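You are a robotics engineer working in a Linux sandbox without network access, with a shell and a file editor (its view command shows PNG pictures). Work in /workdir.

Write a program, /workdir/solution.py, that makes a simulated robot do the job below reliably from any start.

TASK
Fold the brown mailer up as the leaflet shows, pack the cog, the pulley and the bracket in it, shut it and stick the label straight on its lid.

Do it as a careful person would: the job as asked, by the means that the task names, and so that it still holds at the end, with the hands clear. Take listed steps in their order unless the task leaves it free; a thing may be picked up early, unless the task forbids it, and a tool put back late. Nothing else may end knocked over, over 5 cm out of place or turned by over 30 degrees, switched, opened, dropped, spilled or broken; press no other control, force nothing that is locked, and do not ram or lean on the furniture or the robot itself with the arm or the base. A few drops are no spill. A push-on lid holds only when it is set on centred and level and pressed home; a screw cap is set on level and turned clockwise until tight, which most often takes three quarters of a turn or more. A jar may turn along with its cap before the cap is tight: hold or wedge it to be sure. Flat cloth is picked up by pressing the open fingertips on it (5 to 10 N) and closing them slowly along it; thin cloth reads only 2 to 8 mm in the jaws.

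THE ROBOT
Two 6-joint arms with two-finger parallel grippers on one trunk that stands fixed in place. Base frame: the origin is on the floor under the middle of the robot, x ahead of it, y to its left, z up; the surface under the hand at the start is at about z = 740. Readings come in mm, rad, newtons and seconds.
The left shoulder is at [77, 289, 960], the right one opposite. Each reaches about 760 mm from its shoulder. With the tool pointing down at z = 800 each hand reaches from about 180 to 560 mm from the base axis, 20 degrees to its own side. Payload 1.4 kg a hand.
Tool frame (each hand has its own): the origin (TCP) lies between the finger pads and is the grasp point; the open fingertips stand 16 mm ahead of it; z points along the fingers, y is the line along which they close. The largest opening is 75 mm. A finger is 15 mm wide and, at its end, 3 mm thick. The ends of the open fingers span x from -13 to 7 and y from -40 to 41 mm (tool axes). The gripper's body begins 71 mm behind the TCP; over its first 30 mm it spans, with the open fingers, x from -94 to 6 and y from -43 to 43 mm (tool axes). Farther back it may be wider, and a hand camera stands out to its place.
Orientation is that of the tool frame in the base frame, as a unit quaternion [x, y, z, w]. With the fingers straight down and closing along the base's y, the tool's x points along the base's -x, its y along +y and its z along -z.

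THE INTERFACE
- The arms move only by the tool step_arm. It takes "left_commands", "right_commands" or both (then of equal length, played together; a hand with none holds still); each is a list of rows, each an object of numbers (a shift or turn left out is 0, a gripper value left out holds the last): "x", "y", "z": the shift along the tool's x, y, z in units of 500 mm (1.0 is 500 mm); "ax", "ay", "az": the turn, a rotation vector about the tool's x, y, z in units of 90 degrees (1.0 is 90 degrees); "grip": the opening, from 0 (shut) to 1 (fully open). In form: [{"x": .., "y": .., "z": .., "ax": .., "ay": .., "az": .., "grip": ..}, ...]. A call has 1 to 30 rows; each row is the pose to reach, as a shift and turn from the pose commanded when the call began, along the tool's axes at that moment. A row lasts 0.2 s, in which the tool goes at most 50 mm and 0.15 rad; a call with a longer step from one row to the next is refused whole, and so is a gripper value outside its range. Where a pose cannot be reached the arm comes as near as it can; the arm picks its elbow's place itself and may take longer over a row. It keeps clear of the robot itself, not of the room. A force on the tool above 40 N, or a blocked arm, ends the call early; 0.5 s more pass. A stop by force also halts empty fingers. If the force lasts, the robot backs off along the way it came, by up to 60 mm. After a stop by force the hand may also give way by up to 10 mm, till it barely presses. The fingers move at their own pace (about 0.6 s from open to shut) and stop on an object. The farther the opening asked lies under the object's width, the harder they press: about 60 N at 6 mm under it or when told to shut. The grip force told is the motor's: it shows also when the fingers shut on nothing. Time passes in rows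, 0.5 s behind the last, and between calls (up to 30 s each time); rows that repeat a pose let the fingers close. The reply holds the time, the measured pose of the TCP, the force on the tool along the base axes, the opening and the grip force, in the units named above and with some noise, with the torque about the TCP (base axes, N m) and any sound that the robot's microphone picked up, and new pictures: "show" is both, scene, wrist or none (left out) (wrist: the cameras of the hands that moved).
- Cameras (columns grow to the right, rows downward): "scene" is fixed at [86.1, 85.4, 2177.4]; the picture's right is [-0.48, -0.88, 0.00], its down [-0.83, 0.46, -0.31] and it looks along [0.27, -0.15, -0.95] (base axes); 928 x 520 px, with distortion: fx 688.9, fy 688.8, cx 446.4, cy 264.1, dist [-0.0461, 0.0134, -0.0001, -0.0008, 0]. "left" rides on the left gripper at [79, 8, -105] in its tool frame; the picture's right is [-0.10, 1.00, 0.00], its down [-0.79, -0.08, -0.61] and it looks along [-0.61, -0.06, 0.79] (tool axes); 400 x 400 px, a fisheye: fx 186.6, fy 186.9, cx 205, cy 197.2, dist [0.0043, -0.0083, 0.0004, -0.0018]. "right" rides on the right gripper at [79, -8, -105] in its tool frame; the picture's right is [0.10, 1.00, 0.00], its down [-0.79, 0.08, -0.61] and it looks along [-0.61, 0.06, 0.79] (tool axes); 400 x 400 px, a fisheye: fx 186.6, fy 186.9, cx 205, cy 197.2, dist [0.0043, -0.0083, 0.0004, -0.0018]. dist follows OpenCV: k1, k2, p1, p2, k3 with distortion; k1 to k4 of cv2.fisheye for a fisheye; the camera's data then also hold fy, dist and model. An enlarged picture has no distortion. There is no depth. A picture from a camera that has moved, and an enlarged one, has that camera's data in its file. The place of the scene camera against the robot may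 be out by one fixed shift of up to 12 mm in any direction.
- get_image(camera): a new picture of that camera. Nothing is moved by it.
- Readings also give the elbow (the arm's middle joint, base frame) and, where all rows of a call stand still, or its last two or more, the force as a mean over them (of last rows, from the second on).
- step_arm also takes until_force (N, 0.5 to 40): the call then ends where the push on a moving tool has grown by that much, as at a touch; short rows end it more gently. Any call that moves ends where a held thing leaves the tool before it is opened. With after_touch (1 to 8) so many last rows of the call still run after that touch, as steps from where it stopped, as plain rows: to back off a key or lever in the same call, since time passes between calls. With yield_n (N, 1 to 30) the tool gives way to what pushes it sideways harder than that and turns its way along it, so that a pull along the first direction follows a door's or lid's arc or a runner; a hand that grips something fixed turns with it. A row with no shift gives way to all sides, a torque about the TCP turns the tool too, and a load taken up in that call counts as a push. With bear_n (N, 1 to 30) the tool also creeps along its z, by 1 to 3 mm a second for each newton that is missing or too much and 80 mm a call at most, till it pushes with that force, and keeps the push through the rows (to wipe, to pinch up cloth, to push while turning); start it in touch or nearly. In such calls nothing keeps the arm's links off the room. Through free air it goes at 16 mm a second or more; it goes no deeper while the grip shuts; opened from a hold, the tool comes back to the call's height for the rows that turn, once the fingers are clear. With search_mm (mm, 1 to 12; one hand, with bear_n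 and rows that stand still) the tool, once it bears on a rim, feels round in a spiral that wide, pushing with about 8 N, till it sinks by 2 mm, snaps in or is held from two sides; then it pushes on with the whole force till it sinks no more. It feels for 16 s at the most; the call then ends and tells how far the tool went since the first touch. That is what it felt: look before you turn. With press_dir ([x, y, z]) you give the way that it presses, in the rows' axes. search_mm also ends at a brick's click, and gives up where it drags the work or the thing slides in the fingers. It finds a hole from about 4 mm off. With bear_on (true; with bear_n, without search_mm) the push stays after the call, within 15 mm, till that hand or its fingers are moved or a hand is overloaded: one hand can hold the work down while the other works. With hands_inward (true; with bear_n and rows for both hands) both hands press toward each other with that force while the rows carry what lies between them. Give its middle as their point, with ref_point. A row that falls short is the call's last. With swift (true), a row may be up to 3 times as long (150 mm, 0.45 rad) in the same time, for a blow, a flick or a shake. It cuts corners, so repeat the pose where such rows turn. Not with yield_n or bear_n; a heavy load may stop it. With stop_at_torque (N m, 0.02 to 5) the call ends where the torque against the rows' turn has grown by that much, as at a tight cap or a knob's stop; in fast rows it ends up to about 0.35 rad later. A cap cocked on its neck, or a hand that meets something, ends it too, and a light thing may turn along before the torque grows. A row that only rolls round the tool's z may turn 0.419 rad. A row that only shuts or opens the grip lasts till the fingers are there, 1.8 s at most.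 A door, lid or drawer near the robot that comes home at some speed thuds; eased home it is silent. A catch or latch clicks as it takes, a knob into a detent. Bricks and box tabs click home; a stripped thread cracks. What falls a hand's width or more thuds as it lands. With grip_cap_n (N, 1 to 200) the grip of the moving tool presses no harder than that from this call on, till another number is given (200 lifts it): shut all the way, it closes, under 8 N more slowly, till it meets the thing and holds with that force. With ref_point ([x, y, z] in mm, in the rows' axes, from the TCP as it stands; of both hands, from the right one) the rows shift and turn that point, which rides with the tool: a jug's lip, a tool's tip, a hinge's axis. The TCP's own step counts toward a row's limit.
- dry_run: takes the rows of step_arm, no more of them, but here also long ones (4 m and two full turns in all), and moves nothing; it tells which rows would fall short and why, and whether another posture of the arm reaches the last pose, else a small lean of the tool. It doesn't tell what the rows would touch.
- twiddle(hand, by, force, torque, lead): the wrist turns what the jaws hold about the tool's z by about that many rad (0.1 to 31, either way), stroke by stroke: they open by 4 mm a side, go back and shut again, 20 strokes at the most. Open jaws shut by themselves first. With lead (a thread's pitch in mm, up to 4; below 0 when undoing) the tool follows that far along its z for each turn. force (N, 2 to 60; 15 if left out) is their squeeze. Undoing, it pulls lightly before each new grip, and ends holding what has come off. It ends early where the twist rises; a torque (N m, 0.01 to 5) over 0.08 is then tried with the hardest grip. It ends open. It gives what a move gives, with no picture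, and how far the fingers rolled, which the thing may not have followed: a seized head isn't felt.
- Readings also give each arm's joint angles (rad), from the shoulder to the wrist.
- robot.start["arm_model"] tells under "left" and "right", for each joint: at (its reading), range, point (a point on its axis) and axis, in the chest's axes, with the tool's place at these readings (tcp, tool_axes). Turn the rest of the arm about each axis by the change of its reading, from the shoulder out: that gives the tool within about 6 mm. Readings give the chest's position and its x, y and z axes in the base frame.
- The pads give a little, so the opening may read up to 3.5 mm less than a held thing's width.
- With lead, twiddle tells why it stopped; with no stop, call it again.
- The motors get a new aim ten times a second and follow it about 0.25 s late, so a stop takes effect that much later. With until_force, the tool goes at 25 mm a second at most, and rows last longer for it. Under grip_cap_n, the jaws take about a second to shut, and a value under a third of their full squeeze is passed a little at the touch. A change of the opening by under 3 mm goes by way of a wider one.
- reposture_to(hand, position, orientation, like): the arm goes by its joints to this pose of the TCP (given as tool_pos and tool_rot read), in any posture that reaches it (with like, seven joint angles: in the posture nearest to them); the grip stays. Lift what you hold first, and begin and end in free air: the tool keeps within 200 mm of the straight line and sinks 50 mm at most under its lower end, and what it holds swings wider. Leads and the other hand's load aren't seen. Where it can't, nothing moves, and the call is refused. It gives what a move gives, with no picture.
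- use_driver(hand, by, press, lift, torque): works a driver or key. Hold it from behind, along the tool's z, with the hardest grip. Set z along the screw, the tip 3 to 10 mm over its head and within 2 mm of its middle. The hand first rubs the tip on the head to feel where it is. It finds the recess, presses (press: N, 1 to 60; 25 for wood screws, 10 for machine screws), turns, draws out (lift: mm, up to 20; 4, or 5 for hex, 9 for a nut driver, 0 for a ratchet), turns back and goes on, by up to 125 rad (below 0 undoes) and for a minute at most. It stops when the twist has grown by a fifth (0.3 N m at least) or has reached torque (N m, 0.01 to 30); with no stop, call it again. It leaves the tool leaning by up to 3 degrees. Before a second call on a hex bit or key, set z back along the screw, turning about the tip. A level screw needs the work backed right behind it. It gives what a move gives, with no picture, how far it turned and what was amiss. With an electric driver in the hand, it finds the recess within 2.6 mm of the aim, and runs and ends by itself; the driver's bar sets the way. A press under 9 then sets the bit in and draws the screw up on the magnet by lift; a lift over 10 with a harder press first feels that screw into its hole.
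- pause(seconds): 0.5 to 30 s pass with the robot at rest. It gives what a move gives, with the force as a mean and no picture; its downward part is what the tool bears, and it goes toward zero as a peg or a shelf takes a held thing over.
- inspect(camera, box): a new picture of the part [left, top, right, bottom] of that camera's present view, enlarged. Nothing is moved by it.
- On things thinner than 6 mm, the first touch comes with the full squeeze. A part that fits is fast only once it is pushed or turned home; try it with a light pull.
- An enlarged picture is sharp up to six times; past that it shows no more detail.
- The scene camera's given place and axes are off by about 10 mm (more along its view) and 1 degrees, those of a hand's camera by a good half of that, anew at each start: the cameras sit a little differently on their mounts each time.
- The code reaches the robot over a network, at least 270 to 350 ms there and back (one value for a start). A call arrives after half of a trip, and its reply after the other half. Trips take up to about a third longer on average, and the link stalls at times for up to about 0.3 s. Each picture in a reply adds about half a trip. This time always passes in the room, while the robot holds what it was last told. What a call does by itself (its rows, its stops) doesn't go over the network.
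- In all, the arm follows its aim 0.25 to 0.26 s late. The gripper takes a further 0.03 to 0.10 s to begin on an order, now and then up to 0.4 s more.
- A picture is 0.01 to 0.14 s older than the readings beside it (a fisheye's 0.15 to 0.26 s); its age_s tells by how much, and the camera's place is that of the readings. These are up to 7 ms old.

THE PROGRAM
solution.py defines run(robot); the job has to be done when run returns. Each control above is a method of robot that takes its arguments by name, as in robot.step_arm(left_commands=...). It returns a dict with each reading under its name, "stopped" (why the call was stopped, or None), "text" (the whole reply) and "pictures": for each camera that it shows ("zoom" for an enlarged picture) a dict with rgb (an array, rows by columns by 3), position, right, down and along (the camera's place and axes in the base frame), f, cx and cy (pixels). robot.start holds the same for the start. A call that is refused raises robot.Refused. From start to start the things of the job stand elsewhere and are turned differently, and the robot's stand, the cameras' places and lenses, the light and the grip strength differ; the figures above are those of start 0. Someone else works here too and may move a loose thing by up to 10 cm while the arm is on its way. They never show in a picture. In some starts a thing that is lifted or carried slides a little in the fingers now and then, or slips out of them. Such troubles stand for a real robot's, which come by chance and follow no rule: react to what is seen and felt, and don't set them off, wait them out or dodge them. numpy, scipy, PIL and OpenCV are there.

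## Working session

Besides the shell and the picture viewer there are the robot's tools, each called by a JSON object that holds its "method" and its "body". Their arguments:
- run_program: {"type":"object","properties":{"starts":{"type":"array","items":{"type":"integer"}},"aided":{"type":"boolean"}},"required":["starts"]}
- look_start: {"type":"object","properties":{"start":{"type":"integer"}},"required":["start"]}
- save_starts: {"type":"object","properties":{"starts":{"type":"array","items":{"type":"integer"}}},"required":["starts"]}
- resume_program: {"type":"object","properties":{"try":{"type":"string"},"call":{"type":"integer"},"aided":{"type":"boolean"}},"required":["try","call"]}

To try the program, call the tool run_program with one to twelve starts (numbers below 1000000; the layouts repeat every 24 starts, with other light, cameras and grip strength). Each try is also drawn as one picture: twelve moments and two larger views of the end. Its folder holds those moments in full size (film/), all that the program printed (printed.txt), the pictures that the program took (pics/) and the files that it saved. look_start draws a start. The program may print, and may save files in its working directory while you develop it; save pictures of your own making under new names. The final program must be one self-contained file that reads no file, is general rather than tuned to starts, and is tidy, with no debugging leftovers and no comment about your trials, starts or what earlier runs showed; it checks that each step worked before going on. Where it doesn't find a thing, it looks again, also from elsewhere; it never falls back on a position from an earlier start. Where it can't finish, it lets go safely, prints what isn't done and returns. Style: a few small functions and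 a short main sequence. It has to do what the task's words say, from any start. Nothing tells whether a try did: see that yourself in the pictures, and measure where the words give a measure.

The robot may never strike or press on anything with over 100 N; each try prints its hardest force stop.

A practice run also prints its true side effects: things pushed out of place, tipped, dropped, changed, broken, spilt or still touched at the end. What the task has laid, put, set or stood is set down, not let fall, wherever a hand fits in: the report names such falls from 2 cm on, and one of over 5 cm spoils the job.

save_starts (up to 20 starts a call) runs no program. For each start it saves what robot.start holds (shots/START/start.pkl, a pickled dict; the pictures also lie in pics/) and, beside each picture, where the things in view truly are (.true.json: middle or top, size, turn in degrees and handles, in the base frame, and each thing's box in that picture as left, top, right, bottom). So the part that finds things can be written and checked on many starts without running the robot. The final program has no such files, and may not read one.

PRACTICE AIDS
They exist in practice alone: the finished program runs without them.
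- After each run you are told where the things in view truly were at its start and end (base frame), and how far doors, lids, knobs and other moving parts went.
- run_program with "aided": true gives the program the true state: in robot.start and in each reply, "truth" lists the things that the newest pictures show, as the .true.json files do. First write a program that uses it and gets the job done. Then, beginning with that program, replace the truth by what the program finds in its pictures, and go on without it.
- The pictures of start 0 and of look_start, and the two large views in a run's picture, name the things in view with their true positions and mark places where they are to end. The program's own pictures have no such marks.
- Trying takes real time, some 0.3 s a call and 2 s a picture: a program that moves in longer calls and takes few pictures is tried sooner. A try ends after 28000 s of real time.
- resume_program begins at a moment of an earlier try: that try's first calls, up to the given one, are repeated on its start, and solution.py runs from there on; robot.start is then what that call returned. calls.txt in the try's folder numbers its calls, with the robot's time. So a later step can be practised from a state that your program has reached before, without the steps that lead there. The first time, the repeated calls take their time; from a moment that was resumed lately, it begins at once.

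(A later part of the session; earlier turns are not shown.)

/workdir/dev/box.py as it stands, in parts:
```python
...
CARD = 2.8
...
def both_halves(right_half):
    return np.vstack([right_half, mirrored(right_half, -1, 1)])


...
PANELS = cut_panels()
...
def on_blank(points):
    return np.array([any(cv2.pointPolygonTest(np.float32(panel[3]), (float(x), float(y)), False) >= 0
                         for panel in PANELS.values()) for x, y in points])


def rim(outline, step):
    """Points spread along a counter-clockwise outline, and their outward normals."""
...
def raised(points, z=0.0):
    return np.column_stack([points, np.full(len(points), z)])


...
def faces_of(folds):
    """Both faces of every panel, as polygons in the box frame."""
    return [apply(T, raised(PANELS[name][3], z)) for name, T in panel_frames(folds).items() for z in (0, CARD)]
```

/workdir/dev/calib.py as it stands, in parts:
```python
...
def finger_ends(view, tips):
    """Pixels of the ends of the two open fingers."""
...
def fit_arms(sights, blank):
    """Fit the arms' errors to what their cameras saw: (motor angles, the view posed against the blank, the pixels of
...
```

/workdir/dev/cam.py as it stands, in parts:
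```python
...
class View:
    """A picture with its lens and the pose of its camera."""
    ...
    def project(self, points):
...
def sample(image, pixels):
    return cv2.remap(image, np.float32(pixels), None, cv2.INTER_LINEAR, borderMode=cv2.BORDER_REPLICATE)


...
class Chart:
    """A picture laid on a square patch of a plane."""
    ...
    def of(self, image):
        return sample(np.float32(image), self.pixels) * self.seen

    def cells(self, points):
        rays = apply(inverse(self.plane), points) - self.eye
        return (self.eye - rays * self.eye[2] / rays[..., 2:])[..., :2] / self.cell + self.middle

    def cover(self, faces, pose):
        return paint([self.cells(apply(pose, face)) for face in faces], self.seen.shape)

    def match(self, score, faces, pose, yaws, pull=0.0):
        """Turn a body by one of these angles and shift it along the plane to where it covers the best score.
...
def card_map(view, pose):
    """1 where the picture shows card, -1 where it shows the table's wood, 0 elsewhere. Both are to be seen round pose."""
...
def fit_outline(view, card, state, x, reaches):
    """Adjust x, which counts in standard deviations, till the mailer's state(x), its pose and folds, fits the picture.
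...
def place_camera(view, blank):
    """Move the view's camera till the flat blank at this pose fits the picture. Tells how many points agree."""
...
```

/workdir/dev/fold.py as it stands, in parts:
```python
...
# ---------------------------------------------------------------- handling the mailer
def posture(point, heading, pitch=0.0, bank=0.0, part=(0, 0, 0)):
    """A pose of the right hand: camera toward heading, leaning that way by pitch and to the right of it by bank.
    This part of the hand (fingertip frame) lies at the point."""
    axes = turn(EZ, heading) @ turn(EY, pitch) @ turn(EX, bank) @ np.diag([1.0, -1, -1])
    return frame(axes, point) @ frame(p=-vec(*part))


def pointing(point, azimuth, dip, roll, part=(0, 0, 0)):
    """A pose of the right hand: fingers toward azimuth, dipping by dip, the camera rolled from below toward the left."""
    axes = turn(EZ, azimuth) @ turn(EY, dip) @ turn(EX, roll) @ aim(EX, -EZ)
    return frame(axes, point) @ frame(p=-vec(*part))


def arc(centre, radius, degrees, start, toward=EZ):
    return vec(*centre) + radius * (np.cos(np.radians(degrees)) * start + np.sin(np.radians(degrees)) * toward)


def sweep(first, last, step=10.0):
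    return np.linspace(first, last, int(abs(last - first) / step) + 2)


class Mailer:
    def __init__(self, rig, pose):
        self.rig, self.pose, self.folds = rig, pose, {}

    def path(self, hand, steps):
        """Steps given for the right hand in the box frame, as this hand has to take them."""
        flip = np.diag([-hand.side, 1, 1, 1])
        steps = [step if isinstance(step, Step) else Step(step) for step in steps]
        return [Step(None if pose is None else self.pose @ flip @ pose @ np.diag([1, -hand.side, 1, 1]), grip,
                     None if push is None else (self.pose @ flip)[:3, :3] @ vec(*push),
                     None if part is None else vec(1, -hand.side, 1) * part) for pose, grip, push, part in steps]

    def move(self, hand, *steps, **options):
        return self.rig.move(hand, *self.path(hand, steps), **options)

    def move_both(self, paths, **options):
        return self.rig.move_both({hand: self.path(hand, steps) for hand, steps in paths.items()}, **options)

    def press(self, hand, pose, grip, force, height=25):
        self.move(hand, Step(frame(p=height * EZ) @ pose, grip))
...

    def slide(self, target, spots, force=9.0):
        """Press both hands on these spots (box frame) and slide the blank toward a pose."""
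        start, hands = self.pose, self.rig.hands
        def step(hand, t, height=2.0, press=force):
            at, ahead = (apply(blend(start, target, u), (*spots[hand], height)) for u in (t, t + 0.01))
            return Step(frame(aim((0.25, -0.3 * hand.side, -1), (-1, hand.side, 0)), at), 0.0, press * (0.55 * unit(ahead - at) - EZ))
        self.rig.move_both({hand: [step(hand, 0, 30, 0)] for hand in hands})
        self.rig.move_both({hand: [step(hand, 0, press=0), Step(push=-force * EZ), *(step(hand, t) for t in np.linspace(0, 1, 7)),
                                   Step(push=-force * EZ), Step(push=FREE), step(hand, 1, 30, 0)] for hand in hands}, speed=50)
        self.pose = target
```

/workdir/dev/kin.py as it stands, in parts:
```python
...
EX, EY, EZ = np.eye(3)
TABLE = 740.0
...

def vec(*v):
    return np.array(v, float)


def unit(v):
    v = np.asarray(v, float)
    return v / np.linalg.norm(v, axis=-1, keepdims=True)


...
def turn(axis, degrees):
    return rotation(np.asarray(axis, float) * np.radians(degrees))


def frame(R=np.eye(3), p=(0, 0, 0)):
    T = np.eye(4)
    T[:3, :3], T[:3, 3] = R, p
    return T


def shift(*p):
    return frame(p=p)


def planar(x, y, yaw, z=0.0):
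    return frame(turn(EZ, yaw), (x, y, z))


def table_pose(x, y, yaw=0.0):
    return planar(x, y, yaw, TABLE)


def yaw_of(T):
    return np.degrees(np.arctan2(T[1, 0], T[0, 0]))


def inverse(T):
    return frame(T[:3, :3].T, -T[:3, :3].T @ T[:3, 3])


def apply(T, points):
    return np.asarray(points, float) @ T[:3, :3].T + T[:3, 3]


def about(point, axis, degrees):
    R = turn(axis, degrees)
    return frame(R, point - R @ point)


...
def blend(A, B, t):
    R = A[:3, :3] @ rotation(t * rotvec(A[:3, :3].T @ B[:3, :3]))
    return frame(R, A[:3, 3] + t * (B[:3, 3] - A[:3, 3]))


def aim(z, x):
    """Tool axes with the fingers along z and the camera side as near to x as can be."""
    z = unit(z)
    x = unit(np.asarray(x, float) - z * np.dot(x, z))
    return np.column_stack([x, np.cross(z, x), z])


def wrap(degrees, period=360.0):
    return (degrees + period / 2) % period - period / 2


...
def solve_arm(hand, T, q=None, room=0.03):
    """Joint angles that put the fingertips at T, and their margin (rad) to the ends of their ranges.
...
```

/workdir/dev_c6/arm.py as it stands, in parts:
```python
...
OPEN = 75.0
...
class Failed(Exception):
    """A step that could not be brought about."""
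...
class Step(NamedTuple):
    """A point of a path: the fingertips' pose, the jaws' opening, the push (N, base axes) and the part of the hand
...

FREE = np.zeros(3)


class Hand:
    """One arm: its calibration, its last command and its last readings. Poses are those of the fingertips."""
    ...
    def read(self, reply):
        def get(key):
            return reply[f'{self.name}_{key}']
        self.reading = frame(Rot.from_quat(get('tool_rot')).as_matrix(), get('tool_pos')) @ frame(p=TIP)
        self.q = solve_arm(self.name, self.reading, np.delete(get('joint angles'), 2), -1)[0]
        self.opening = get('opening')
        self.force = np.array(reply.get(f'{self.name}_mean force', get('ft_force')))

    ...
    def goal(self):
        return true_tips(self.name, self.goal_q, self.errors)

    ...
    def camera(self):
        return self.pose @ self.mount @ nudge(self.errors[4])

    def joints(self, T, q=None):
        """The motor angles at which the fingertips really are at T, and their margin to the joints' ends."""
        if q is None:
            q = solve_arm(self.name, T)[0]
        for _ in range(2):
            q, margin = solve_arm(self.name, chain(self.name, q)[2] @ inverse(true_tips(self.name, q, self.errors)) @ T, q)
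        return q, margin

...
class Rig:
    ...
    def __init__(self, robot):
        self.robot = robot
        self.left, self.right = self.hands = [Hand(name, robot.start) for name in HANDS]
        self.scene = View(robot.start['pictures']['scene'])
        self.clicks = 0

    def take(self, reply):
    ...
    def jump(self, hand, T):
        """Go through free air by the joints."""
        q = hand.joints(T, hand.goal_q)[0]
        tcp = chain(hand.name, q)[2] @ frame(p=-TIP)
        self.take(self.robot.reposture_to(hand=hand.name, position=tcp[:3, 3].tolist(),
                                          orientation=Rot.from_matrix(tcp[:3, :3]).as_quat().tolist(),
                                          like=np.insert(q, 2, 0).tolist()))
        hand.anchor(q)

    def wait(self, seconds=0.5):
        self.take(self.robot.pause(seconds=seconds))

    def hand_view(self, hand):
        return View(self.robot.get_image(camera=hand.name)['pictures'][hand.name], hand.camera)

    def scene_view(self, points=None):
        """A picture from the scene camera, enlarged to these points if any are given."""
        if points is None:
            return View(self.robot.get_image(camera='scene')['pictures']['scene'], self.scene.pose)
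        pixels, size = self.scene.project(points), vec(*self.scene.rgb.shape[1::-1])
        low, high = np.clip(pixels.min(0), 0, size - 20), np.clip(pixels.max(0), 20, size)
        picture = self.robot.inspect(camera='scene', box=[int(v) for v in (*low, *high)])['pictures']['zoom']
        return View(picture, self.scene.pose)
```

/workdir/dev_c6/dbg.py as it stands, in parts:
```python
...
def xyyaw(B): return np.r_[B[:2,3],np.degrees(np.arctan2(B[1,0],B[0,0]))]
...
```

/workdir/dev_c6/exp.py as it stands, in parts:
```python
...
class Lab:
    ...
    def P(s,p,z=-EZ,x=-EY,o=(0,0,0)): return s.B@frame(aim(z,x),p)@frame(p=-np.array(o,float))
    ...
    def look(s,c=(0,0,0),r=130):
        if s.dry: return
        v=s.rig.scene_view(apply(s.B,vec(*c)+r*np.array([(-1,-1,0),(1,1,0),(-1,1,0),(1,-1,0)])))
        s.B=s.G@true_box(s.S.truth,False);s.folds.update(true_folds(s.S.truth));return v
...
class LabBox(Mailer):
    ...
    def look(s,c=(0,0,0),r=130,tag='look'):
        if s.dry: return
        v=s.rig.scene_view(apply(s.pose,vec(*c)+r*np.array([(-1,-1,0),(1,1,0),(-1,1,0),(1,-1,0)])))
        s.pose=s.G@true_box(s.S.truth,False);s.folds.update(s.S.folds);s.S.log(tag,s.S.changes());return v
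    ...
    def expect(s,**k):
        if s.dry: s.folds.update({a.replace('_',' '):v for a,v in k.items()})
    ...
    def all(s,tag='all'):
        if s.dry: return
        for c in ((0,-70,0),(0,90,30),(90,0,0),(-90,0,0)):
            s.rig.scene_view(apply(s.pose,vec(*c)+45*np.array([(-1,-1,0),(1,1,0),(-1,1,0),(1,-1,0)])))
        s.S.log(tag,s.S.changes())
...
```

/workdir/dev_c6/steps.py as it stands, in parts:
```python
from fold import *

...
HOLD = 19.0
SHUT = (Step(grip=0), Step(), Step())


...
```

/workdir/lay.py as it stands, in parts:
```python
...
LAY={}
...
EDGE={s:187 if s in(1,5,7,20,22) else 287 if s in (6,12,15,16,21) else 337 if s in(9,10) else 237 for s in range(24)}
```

```bash
cd /workdir; python - <<'E'
s=open('dev/calib.py').read()
s+='''

def posture(point, heading, pitch=0.0, bank=0.0, part=(0, 0, 0)):
    """A pose of the right hand: camera toward heading, leaning that way by pitch and to the right of it by bank.
    This part of the hand (fingertip frame) lies at the point."""
    axes = turn(EZ, heading) @ turn(EY, pitch) @ turn(EX, bank) @ np.diag([1.0, -1, -1])
    return frame(axes, point) @ frame(p=-vec(*part))


def pointing(point, azimuth, dip, roll, part=(0, 0, 0)):
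    """A pose of the right hand: fingers toward azimuth, dipping by dip, the camera rolled from below toward the left."""
    axes = turn(EZ, azimuth) @ turn(EY, dip) @ turn(EX, roll) @ aim(EX, -EZ)
    return frame(axes, point) @ frame(p=-vec(*part))


def for_hand(hand, pose):
    """A pose given for the right hand in the box frame, mirrored if it is the left hand that takes it."""
    return np.diag([-hand.side, 1, 1, 1]) @ pose @ np.diag([1, -hand.side, 1, 1])


def park(rig, hand):
    rig.jump(hand, posture((200, 560 * hand.side, TABLE + 240), 180))


VIEWPOINTS = [posture((170, 0, 110), -90), posture((150, -40, 100), -90, 42, -30), posture((50, -70, 100), -90, 38, 10),
              posture((-20, 0, 110), -82, 12, -43), posture((50, -40, 100), 0, 30, 10), pointing((110, 55, 110), 165, 50, 100),
              posture((55, 110, 80), 0, 35), pointing((120, 55, 90), 168, 36, -40), pointing((110, -40, 80), 175, 48, -25),
              posture((170, 20, 90), -90, -20, -40), posture((70, -50, 70), -75, 22, -22), posture((85, 0, 60), -90, 35)]


def calibrate(rig, blank, count):
    """Look at the flat blank from several postures to learn where hands and cameras truly are. Gives its pose."""
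    sights = {hand: [] for hand in rig.hands}
    place = table_pose(*np.clip(blank[:2, 3], (380, -30), (430, 70)), -90)
    before = rig.scene_view(surroundings(blank, {}))
    place_camera(before, blank)
    for hand in rig.hands:
        rig.move(hand, Step(grip=OPEN))
        for pose in VIEWPOINTS[:count]:
            rig.jump(hand, place @ for_hand(hand, pose))
            rig.wait()
            view = rig.hand_view(hand)
            fingers = finger_ends(view, hand.pose)
            if place_camera(view, blank) > 110:
                sights[hand].append((hand.q, view, fingers))
        park(rig, hand)
        if len(sights[hand]) < 0.6 * count:
            raise Failed(f'the {hand.name} camera does not see the blank')
    after = rig.scene_view(surroundings(blank, {}))
    place_camera(after, blank)
    if np.linalg.norm(apply(before.pose @ inverse(after.pose), blank[:3, 3]) - blank[:3, 3]) > 3:
        raise Failed('the blank moved while it was looked at')
    found = fit_arms(sights, blank)
    view = rig.scene_view(surroundings(found, {}))
    given = view.pose
    place_camera(view, found)
    rig.scene_error = view.pose @ inverse(given) @ rig.scene_error
    note('calibrated', [len(s) for s in sights.values()], fit_arms.res.std(), np.abs(fit_arms.res).max())  #D
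    return found
'''
open('dev/calib.py','w').write(s)
s=open('dev/box.py').read()
s+='''

def surroundings(pose, folds, margin=60):
    corners = apply(pose, np.vstack(faces_of(folds)))
    return np.vstack([corners + margin * way for way in (EX, -EX, EY, -EY)])
'''
open('dev/box.py','w').write(s)
s=open('dev/kin.py').read()
s=s.replace("def vec(","NOTES = [print]  #D\ndef note(*a): NOTES[0](*a)  #D\ndef vec(")
open('dev/kin.py','w').write(s)
s=open('dev/arm.py').read()
a=s.index('    def scene_view')
s=s[:a]+'''    def scene_view(self, points=None):
        """A picture from the scene camera, enlarged to these points if any are given."""
        if points is None:
            view = View(self.robot.get_image(camera='scene')['pictures']['scene'])
        else:
            pixels, size = self.scene.project(apply(inverse(self.scene_error), points)), vec(*self.scene.rgb.shape[1::-1])
            low = np.clip(pixels.min(0), 0, size - 30)
            box = [int(v) for v in (*low, *np.clip(pixels.max(0), low + 30, size))]
            view = View(self.robot.inspect(camera='scene', box=box)['pictures']['zoom'])
        view.pose = self.scene_error @ view.pose
        return view
'''
s=s.replace("        self.clicks = 0\n","        self.scene_error, self.clicks = np.eye(4), 0\n")
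s=s.replace("        q = hand.joints(T, hand.goal_q)[0]\n        tcp","        q = max(hand.joints(T, hand.goal_q), hand.joints(T), key=lambda way: round(way[1], 2))[0]\n        tcp")
open('dev/arm.py','w').write(s)
s=open('dev/fold.py').read()
a=s.index('def posture');b=s.index('def arc')
s=s[:a]+s[b:]
s=s.replace("self.pose @ flip @ pose @ np.diag([1, -hand.side, 1, 1])","self.pose @ for_hand(hand, pose)")
a=s.index('    def slide')
s=s[:a]+'''    def look(self, **expected):
        """Find the mailer and the angles of its creases again. Those named have been bent to about the given angles."""
        bent = {name.replace('_', ' '): angle for name, angle in expected.items()}
        self.folds.update(bent)
        for margin, yaws in ((45, range(-12, 13, 3)), (220, range(-180, 180, 4))):
            pose, folds, agree, stray = track(self.rig.scene_view(surroundings(self.pose, self.folds, margin)), self.pose, self.folds, bent, yaws)
            self.seen = agree, stray  #D
            if agree > 20 and stray < 0.12:
                self.pose, self.folds = pose, folds
                return
        raise Failed('the mailer is not to be seen as it should be')
'''
s=s.replace('class Mailer:','''def track(view, pose, folds, bent, yaws):
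    """Fit the mailer to a picture. Gives its pose and folds, the number of points of its outline that agree,
    and the share of it that would lie where bare table shows."""
    card, chart = card_map(view, pose), Chart(view, pose, 480, 3)
    score, rough, names = chart.of(card), dict(folds), list(folds)
    for _ in range(2):
        pose = chart.match(score, faces_of(rough), pose, yaws, 0.0004)[0]
        for name in bent:
            def fit(angle):
                return np.sum(score * chart.cover(faces_of({**rough, name: angle}), pose)) - abs(angle - folds[name])
            rough[name] = max(folds[name] + np.arange(-36, 37, 4), key=fit)
        yaws = range(-4, 5, 2)
    spread = np.array([8 if name in bent else 2 for name in names])
    def state(x):
        return pose @ planar(*x[:3] * (4, 4, 2)), {name: rough[name] + d for name, d in zip(names, x[3:] * spread)}
    x, agree = fit_outline(view, card, state, np.zeros(3 + len(names)), (12, 8, 6, 4, 3))
    pose, folds = state(x)
    covered = score[chart.cover(faces_of(folds), pose) > 0]
    return pose, folds, agree, np.sum(covered < -0.5) / (np.sum(covered != 0) + 1)


class Mailer:''').replace("rig, pose, {}","rig, pose, dict.fromkeys(list(PANELS)[1:], 0.0)")
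open('dev/fold.py','w').write(s)
E
cat > dev/parts.py <<'E'
from fold import *

# ---------------------------------------------------------------- the parts
def circle(radius, centre=(0, 0)):
    return np.array([arc((*centre, 0), radius, a, EX, EY)[:2] for a in range(0, 360, 12)])


class Part(NamedTuple):
    """Its outline, its colour (the logarithms of red to green and of green to blue) and its place along the box."""
    outline: np.ndarray
    colour: tuple
    place: float


PARTS = {
    'cog': Part(circle(20.5), (0.7, -1.1), -51),
    'bracket': Part(vec((-22, -16), (22, -16), (22, -9), (0, -9), (-15, 6), (-15, 16), (-22, 16)), (-1.3, 0.12), 51),
    'pulley': Part(circle(18.5), (0.4, 2.2), 0),
}
PAD = (-2, 0, -3)       # where the fingers hold a part (fingertip frame)
PACKING_PITCH = 40
HULL = np.array([(x, y * w, z) for z, back, w in ((0, -6, 38), (-20, -22, 43), (-50, -48, 55), (-75, -94, 62))
                 for x in (6, back) for y in (-1, 1)] + [(97, y, z) for y in (-20, 20) for z in (-116, -140)], float)


def spot_part(view, name, near, radius):
    """The pose of a part that the view shows within radius of a pose, or None."""
    part, chart = PARTS[name], Chart(view, near @ shift(0, 0, 8), radius, max(1.0, radius / 200))
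    chroma = view.chroma()
    along = chroma @ unit(part.colour)
    coloured = (along > 0.52 * np.linalg.norm(part.colour)) & (along > 0.96 * np.linalg.norm(chroma, axis=-1))
    score = chart.of(np.where(coloured, 1.0, -0.3 * (view.rgb.max(-1) > 70)))
    faces = [raised(part.outline, z) for z in range(0, 17, 4)]
    pose, mean = chart.match(score, faces, near, range(0, 360, 4) if name == 'bracket' else [0])
    spot_part.mean = mean  #D
    return pose if mean > 0.55 else None


def find_part(rig, name):
    """Look for a part from above and, if it does not show there, with the hands' cameras."""
    middle = table_pose(480, 150)
    pose = spot_part(rig.scene_view(apply(middle, raised(circle(430)))), name, middle, 400)
    for hand, x, y in ((rig.left, 330, 420), (rig.left, 480, 300), (rig.left, 330, 220), (rig.right, 400, -300)):
        if pose is None:
            rig.jump(hand, posture((x, y, TABLE + 260), 180, 10))
            rig.wait()
            pose = spot_part(rig.hand_view(hand), name, table_pose(x + 100, y), 260)
            park(rig, hand)
    if pose is None:
        raise Failed(f'the {name} is nowhere to be seen')
    note('found', name, pose[:2, 3], yaw_of(pose), spot_part.mean)  #D
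    return pose


def grasps(name, pitches):
    """Ways to take a part: the fingertips' pose in its frame, and its width there."""
    if name == 'bracket':
        ways = [((0, -11), heading, 44) for heading in (-90, 90)]
        ways += [((14, -12.5), heading, 7) for heading in (0, 180, -25, 25, 155, 205) if len(pitches) > 1]
    else:
        ways = [((0, 0), heading, np.ptp(PARTS[name].outline) + 2) for heading in range(0, 360, 15)]
    return [(posture((*point, 9), heading, pitch, 0, PAD), width) for point, heading, width in ways for pitch in pitches]


def ease(hand, pose, others):
    """How freely the hand takes this pose at the table between other parts: 1 with ease, under 0 not at all."""
    hull = apply(pose, HULL)
    gaps = [np.maximum(hull[:, 0] - 162, hull[:, 2] - 860).min()]
    gaps += [np.maximum(np.linalg.norm(hull[:, :2] - T[:2, 3], axis=1) - 26, hull[:, 2] - TABLE - 18).min() for T in others]
    return min(1.0, min(gaps) / 20, solve_arm(hand.name, pose)[1] / 0.25) if min(gaps) > -25 else -9.0


def best_grasp(hand, name, pose, others, pitches):
    """The easiest way to take the part: its ease, the fingertips' pose in the part's frame, and the width there."""
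    homeward = unit(vec(60, 300 * hand.side, TABLE) - pose[:3, 3])
    def rated(grasp, width):
        T = pose @ grasp
        askew = abs(grasp[0, 1] * grasp[1, 1]) * (name == 'bracket')
        return ease(hand, T, others) + 0.1 * (np.cross(EZ, T[:3, 1]) @ homeward - 1) - 0.1 * abs(T[2, 2] + 0.8) - askew, grasp, width
    ways = [way for way in grasps(name, pitches) if (pose @ way[0])[:3, 0] @ homeward > -0.4]
    return max((rated(*way) for way in ways), key=lambda way: way[0])


def pick(rig, hand, name, places, pitches):
    """Take a part, with a last look from close by. Gives the fingertips' pose in its frame, or None if it is not held."""
    others = [pose for other, pose in places.items() if other != name]
    _, grasp, width = best_grasp(hand, name, places[name], others, pitches)
    rig.move(hand, Step(grip=min(OPEN, width + 28)))
    rig.jump(hand, shift(0, 0, 110) @ places[name] @ grasp)
    rig.move(hand, shift(0, 0, 45) @ places[name] @ grasp, Step(), Step())
    seen = spot_part(rig.hand_view(hand), name, places[name], 70)
    note('close look', name, None if seen is None else ((inverse(places[name]) @ seen)[:2, 3], yaw_of(inverse(places[name]) @ seen)), spot_part.mean)  #D
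    if seen is not None and np.linalg.norm(seen[:3, 3] - places[name][:3, 3]) < 20 and abs(yaw_of(inverse(places[name]) @ seen)) < 15:
        rig.move(hand, shift(0, 0, 25) @ seen @ grasp, seen @ grasp, *SHUT, Step(), speed=70)
        note('grasped', hand.opening, width)  #D
        if max(1.5, width - 7) < hand.opening < width + 5 and rig.move(hand, shift(0, 0, 35) @ seen @ grasp, speed=70, loose=False):
            return grasp
        rig.move(hand, Step(grip=min(OPEN, width + 28)), Step())
    rise(rig, hand)
    return None


def rise(rig, hand):
    rig.move(hand, Step(push=FREE), shift(0, 0, max(0, TABLE + 130 - hand.goal[2, 3])) @ hand.goal)
    park(rig, hand)


def is_ready(hand, name, places, table):
    """Whether the part lies out of the mailer's way, and so that it can be taken for packing."""
    others = [pose for other, pose in places.items() if other != name]
    return table.is_aside(places[name], 34) and best_grasp(hand, name, places[name], others, [PACKING_PITCH])[0] > 0.4


def put_aside(rig, hand, name, places, table):
    """Move a part to the nearest place where it is ready for packing."""
    others = [pose for other, pose in places.items() if other != name]
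    grasp = pick(rig, hand, name, places, (-10, 5, 20, 30, PACKING_PITCH, 47))
    if grasp is None:
        return
    def laid(x, y):
        heading = np.degrees(np.arctan2(300 * hand.side - y, 60 - x))
        return table_pose(x, y, heading - yaw_of(grasp))
    def cost(pose):
        crowding = sum(max(0, 85 - np.linalg.norm(pose[:3, 3] - other[:3, 3])) for other in others)
        fit = min(ease(hand, pose @ grasp, others), best_grasp(hand, name, pose, others, [PACKING_PITCH])[0])
        return np.linalg.norm(pose[:3, 3] - places[name][:3, 3]) / 600 + crowding / 20 - 2 * fit
    spots = [laid(x, y) for x in range(380, 641, 40) for y in range(340, 561, 35) if table.is_aside(table_pose(x, y), 46)]
    if name == 'bracket' and abs(grasp[0, 3]) > 7:
        spots = [spot @ planar(0, 0, yaw) for spot in spots for yaw in (-65, 65)]
    first, last = places[name], min(spots, key=cost, default=places[name])
    swing = yaw_of(last @ grasp) % 360 - yaw_of(first @ grasp) % 360
    way = [shift(*t * (last[:3, 3] - first[:3, 3]) + 35 * EZ) @ first @ planar(0, 0, t * swing) @ grasp for t in (0.33, 0.67, 1)]
    note('aside', name, first[:2, 3], last[:2, 3], swing)  #D
    if rig.move(hand, *way, speed=120, loose=False):
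        rig.move(hand, last @ grasp, Step(push=-1.5 * EZ), speed=60, loose=False)
    rig.move(hand, Step(grip=min(OPEN, hand.opening + 20), push=FREE), Step(), Step())
    rise(rig, hand)


def make_ready(rig, names, table, only=None):
    """Bring the parts (or only one of them) out of the mailer's way and within easy reach. Gives their poses."""
    for _ in range(4 * len(names)):
        places = {name: find_part(rig, name) for name in names}
        waiting = [name for name in names if only in (None, name) and not is_ready(rig.left, name, places, table)]
        if not waiting:
            return places
        put_aside(rig, rig.left, max(waiting, key=lambda name: places[name][1, 3]), places, table)
    raise Failed('the parts cannot be brought out of the way')


def lay_in(box, hand, x):
    """Set the held part down on the floor of the box."""
    bank, opening = 18 * np.sign(x), hand.opening + 9
    pose = posture((x, 10 if x else 14, 12 + 0.35 * abs(bank)), -90, PACKING_PITCH if x else 38, bank, PAD)
    way = [shift(*p) @ pose for p in ((170, -50, 110), (0, -45, 110), (-0.25 * x, -15, 70), (-0.12 * x, -3, 28))]
    if box.rig.move(hand, shift(0, 0, 50) @ hand.goal, *box.path(hand, way[:2]), speed=120, loose=False):
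        box.move(hand, *way[2:], pose, Step(push=-2 * EZ), speed=70, loose=False)
        box.move(hand, Step(grip=opening, push=FREE), Step(), Step(), *way[:0:-1], speed=70)
        box.move(hand, way[0])
    rise(box.rig, hand)


def is_packed(box, name):
    """Whether the part shows inside the box, from above or else to the left hand's camera."""
    rig, floor = box.rig, box.pose @ shift(0, 0, CARD)
    def shows(view):
        pose = spot_part(view, name, floor, 100)
        note('packed?', name, None if pose is None else (inverse(floor) @ pose)[:2, 3], spot_part.mean)  #D
        return pose is not None and np.all(np.abs((inverse(floor) @ pose)[:2, 3]) < (80, 45))
    if shows(rig.scene_view(apply(floor, raised(circle(120))))):
        return True
    box.expect(check=0)
    rig.jump(rig.left, box.pose @ posture((-150, -40, 160), -110, -10))
    rig.move(rig.left, Step(box.pose @ posture((0, 10, 110), -130, -10), OPEN), Step(), Step())
    view = rig.hand_view(rig.left)
    rig.move(rig.left, box.pose @ posture((-200, -40, 160), -110, -10))
    park(rig, rig.left)
    return shows(view)


def pack(box, table):
    rig, names = box.rig, list(PARTS)
    for _ in range(5 * len(PARTS)):
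        box.look()
        places = make_ready(rig, names, table, names[0])
        if pick(rig, rig.left, names[0], places, [PACKING_PITCH]) is not None:
            lay_in(box, rig.left, PARTS[names[0]].place)
            box.look()
            names = names[is_packed(box, names[0]):]
        if not names:
            return
    raise Failed(f'the {names[0]} does not get into the box')
E
cat > dev/table.py <<'E'
from parts import *

# ---------------------------------------------------------------- the place to work
BLANK_MIDDLE, BLANK_RADIUS = vec(0, 45, 0), 252
# What the hands and the mailer sweep at the height of the things on the table (box frame).
WORKING_ROOM = both_halves([(265, -200), (318, -80), (318, 105), (245, 150), (150, 200)])
LOW_ROOM = both_halves([(262, -50), (285, 50), (285, 130)])


def distances(mask):
    """From each cell to the edge of a mask, below 0 inside it."""
    return cv2.distanceTransform(np.uint8(mask == 0), cv2.DIST_L2, 5) - cv2.distanceTransform(np.uint8(mask > 0), cv2.DIST_L2, 5)


class Table:
    """The table as the scene camera shows it, and the places chosen on it for the flat blank and for the box."""

    def __init__(self, view, blank, places):
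        self.chart = chart = Chart(view, table_pose(500, 0), 640, 4)
        card, light = chart.of(card_map(view, blank)), chart.of(view.rgb[..., 0])
        x, y = chart.points[..., 0], chart.points[..., 1]
        wood = cv2.morphologyEx(np.uint8((card < 0) & (light > 0.6 * np.median(light[card < 0]))), cv2.MORPH_OPEN, np.ones((3, 3)))
        self.front, self.left = x[0, wood.sum(0) > 0.35 * wood.sum(0).max()].min(), y[wood.sum(1) > 0.3 * wood.sum(1).max(), 0].max()
        loose = chart.cover(faces_of({}), blank) + sum(chart.cover([raised(circle(34), 8)], pose) for pose in places)
        busy = (card == 0) & chart.seen & (x > self.front + 30) & (y < self.left - 12) & (distances(loose) > 2)
        busy = cv2.morphologyEx(np.uint8(busy), cv2.MORPH_OPEN, np.ones((4, 4)))
        self.room = chart.cell * distances(cv2.morphologyEx(busy, cv2.MORPH_CLOSE, np.ones((9, 9))))
        self.flat = self.station(375, 100, np.vstack([rim(WORKING_ROOM, 10)[0], rim(PANELS['tuck'][3], 10)[0]]))
        self.upright = self.station(405, 75, rim(WORKING_ROOM, 10)[0])
        way = apply(self.flat, BLANK_MIDDLE) - apply(blank, BLANK_MIDDLE)
        swept = sum(chart.cover(faces_of({}), shift(*t * way) @ blank) for t in np.linspace(0, 1, 9))
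        swept += chart.cover([raised(circle(BLANK_RADIUS + 12, BLANK_MIDDLE[:2])), raised(LOW_ROOM)], self.flat)
        self.aside = chart.cell * distances(swept + chart.cover([raised(LOW_ROOM)], self.upright))

    def at(self, values, points):
        return sample(values, self.chart.cells(points).reshape(1, -1, 2)).min()

    def station(self, best_x, inset, outline):
        """The place nearest to best_x that is at least inset from the table's edge and has room for the outline."""
        def cost(pose):
            lack = max(0, 10 - self.at(self.room, apply(pose, raised(outline)))) + max(0, self.front + inset - pose[0, 3])
            return abs(pose[0, 3] - best_x) + 0.3 * abs(pose[1, 3] - 25) + 4 * lack
        return min((table_pose(x, y, -90) for x in range(best_x - 25, 445, 5) for y in range(0, 111, 5)), key=cost)

    def is_aside(self, pose, margin):
        p = pose[:3, 3]
        return min(self.at(self.aside, p), self.at(self.room, p) - 15, p[0] - self.front, self.left - p[1]) > margin


def slide(box, target, force=9.0):
    """Press both hands on the flat blank, either side of its middle, and slide it toward a pose."""
    rig, start = box.rig, box.pose
    leftward = blend(start, target, 0.5)[1, :3]
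    def spot(hand):
        spots = [BLANK_MIDDLE + hand.side * radius * leftward for radius in (110, 100, 120, 130, 90, 80)]
        return next((p for p in spots if on_blank(circle(14, p[:2])).all()), spots[-1])
    def step(hand, t, height=2.0, press=force):
        at, ahead = (apply(blend(start, target, u), spot(hand) + height * EZ) for u in (t, t + 0.01))
        return Step(frame(aim((0.25, -0.3 * hand.side, -1), (-1, hand.side, 0)), at), 0.0, press * (0.55 * unit(ahead - at) - EZ))
    start, target = start @ shift(*BLANK_MIDDLE), target @ shift(*BLANK_MIDDLE)
    spots = {hand: spot(hand) - BLANK_MIDDLE for hand in rig.hands}
    spot = spots.get
    for hand in rig.hands:
        if hand.goal[2, 3] > TABLE + 150:
            rig.jump(hand, step(hand, 0, 120).pose)
    rig.move_both({hand: [step(hand, 0, 30, 0)] for hand in rig.hands})
    rig.move_both({hand: [step(hand, 0, press=0), Step(push=-force * EZ)] for hand in rig.hands}, speed=50)
    rig.move_both({hand: [step(hand, t) for t in np.linspace(0, 1, 7)] for hand in rig.hands}, speed=60)
    rig.move_both({hand: [Step(push=-force * EZ), Step(push=FREE), step(hand, 1, 30, 0)] for hand in rig.hands}, speed=80)
    box.pose = target @ shift(*-BLANK_MIDDLE)


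def bring_blank(box, station):
    """Slide the flat blank to its station and turn it there till its lid points away from the robot."""
    middle = apply(station, BLANK_MIDDLE)
    for _ in range(14):
        box.look()
        off, yaw = np.linalg.norm(apply(box.pose, BLANK_MIDDLE) - middle), wrap(yaw_of(box.pose) - yaw_of(station))
        if off < 8 and abs(yaw) < 4:
            return
        slide(box, about(middle, EZ, yaw if off > 22 else yaw - np.clip(yaw, -62, 62)) @ station)
    raise Failed('the blank does not slide to its place')
E
python - <<'E'
s=open('/workdir/dev/table.py').read()
s=s.replace('''    rig, start = box.rig, box.pose
    leftward = blend(start, target, 0.5)[1, :3]
    def spot(hand):
        spots = [BLANK_MIDDLE + hand.side * radius * leftward for radius in (110, 100, 120, 130, 90, 80)]
        return next((p for p in spots if on_blank(circle(14, p[:2])).all()), spots[-1])
''','''    rig, start, end = box.rig, box.pose @ shift(*BLANK_MIDDLE), target @ shift(*BLANK_MIDDLE)
    def spot(hand):
        spots = [hand.side * radius * blend(start, end, 0.5)[1, :3] for radius in (110, 100, 120, 130, 90, 80)]
        return next((p for p in spots if on_blank(circle(14, (BLANK_MIDDLE + p)[:2])).all()), spots[-1])
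''').replace('blend(start, target, u)','blend(start, end, u)').replace('''    start, target = start @ shift(*BLANK_MIDDLE), target @ shift(*BLANK_MIDDLE)
    spots = {hand: spot(hand) - BLANK_MIDDLE for hand in rig.hands}
    spot = spots.get
''','').replace("target @ shift(*-BLANK_MIDDLE)","target")
open('/workdir/dev/table.py','w').write(s)
s=open('/workdir/dev/steps.py').read()
s=s.replace('from fold import *','from table import *').replace("SHUT = (Step(grip=0), Step(), Step())\n","")
open('/workdir/dev/steps.py','w').write(s)
s=open('/workdir/dev/arm.py').read()
s=s.replace("FREE = np.zeros(3)\n","FREE = np.zeros(3)\nSHUT = (Step(grip=0), Step(), Step())\n")
open('/workdir/dev/arm.py','w').write(s)
E
cat > t28.py <<'E'
import sys,time; sys.path.insert(0,'/workdir/dev')
from exp import *
from lay import *
from multiprocessing import Pool
def go(s):
    d=pickle.load(open(f'shots/{s}/start.pkl','rb'));v=View(d['pictures']['scene']);T=LAY[s];m=T['brown mailer'];B=table_pose(*m['centre'][:2],m['yaw'])
    place_camera(v,B);P={k:table_pose(*T[k]['centre'][:2],T[k]['yaw']) for k in PARTS};L=Hand('left',d);o=''
    for k in PARTS:
        p=spot_part(v,k,table_pose(480,150),400);e,g,w=best_grasp(L,k,P[k],[P[j] for j in P if j!=k],(-10,5,20,30,40,47))
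        o+=f" {k[0]} {spot_part.mean:.2f}"+('' if p is None else str(np.int32(wrap(xyyaw(p)-xyyaw(P[k])))[:2+(k=='bracket')]))+(f' EASE {e:.2f} {w:.0f}' if e<.7 else '')
    t=Table(v,B,P.values())
    return f'{s} edge {t.front:.0f}/{EDGE[s]} left {t.left:.0f}'+o
print('\n'.join(Pool(2).map(go,range(24))))
E
time python t28.py
```

```text
0 edge 240/237 left 616 c 0.76[ 2 -4] b 0.51 p 0.00
1 edge 200/187 left 612 c 0.00 b 0.48 p 0.20
2 edge 240/237 left 640 c 0.71[5 1] b 0.00 p 0.75[ 6 -1]
3 edge 244/237 left 640 c 0.70[ 1 -2] b 0.58[-4 -2 -2] p 0.00
4 edge 292/237 left 564 c 0.60[-2 -2] b 0.00 p 0.78[-2 -2]
5 edge 200/187 left 640 c 0.79[ 1 -3] b 0.56[ 3 -3 -5] p 0.82[1 0]
6 edge 292/287 left 608 c 0.78[-3  2] b 0.56[-5 -2 -4] p 0.77[ 0 -4]
7 edge 196/187 left 560 c 0.63[-4 -2] b 0.00 p 0.00
8 edge 240/237 left 516 c 0.78[-1 -2] b 0.49 p 0.18
9 edge 344/337 left 640 c 0.73[-2  0] b 0.35 EASE -0.34 7 p 0.80[-2  1]
10 edge 336/337 left 608 c 0.78[ 0 -3] b 0.56[-3  1  5] EASE -0.30 44 p 0.85[ 0 -6]
11 edge 240/237 left 612 c 0.71[ 0 -2] b 0.53 p 0.76[-1  0]
12 edge 296/287 left 640 c 0.58[ 1 -2] b 0.30 p 0.84[ 1 -3]
13 edge 196/237 left 612 c 0.79[ 0 -1] b 0.44 p 0.85[ 1 -1]
14 edge 240/237 left 612 c 0.72[-3  0] b 0.55[-1 -4 -2] p 0.87[-4 -2]
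15 edge 292/287 left 640 c 0.70[-2 -3] b 0.47 p 0.82[-1 -1]
16 edge 292/287 left 624 c 0.55 b 0.01 p 0.91[-1 -1]
17 edge 244/237 left 612 c 0.68[-2 -3] b 0.29 p 0.81[-1  0]
18 edge 240/237 left 608 c 0.58[-2 -3] b 0.27 p 0.84[ 2 -5]
19 edge 244/237 left 640 c 0.72[-4  1] b 0.53 p 0.81[-2  1]
20 edge 192/187 left 620 c 0.51 b 0.05 p 0.40
21 edge 292/287 left 640 c 0.64[-5 -4] b 0.04 p 0.77[-1  0]
22 edge 292/187 left 640 c 0.59[ 3 -2] b 0.23 p 0.23
23 edge 240/237 left 564 c 0.71[-1 -2] b 0.17 p 0.59[-1  0]
real	0m17.964s
user	0m33.459s
sys	0m0.770s
```

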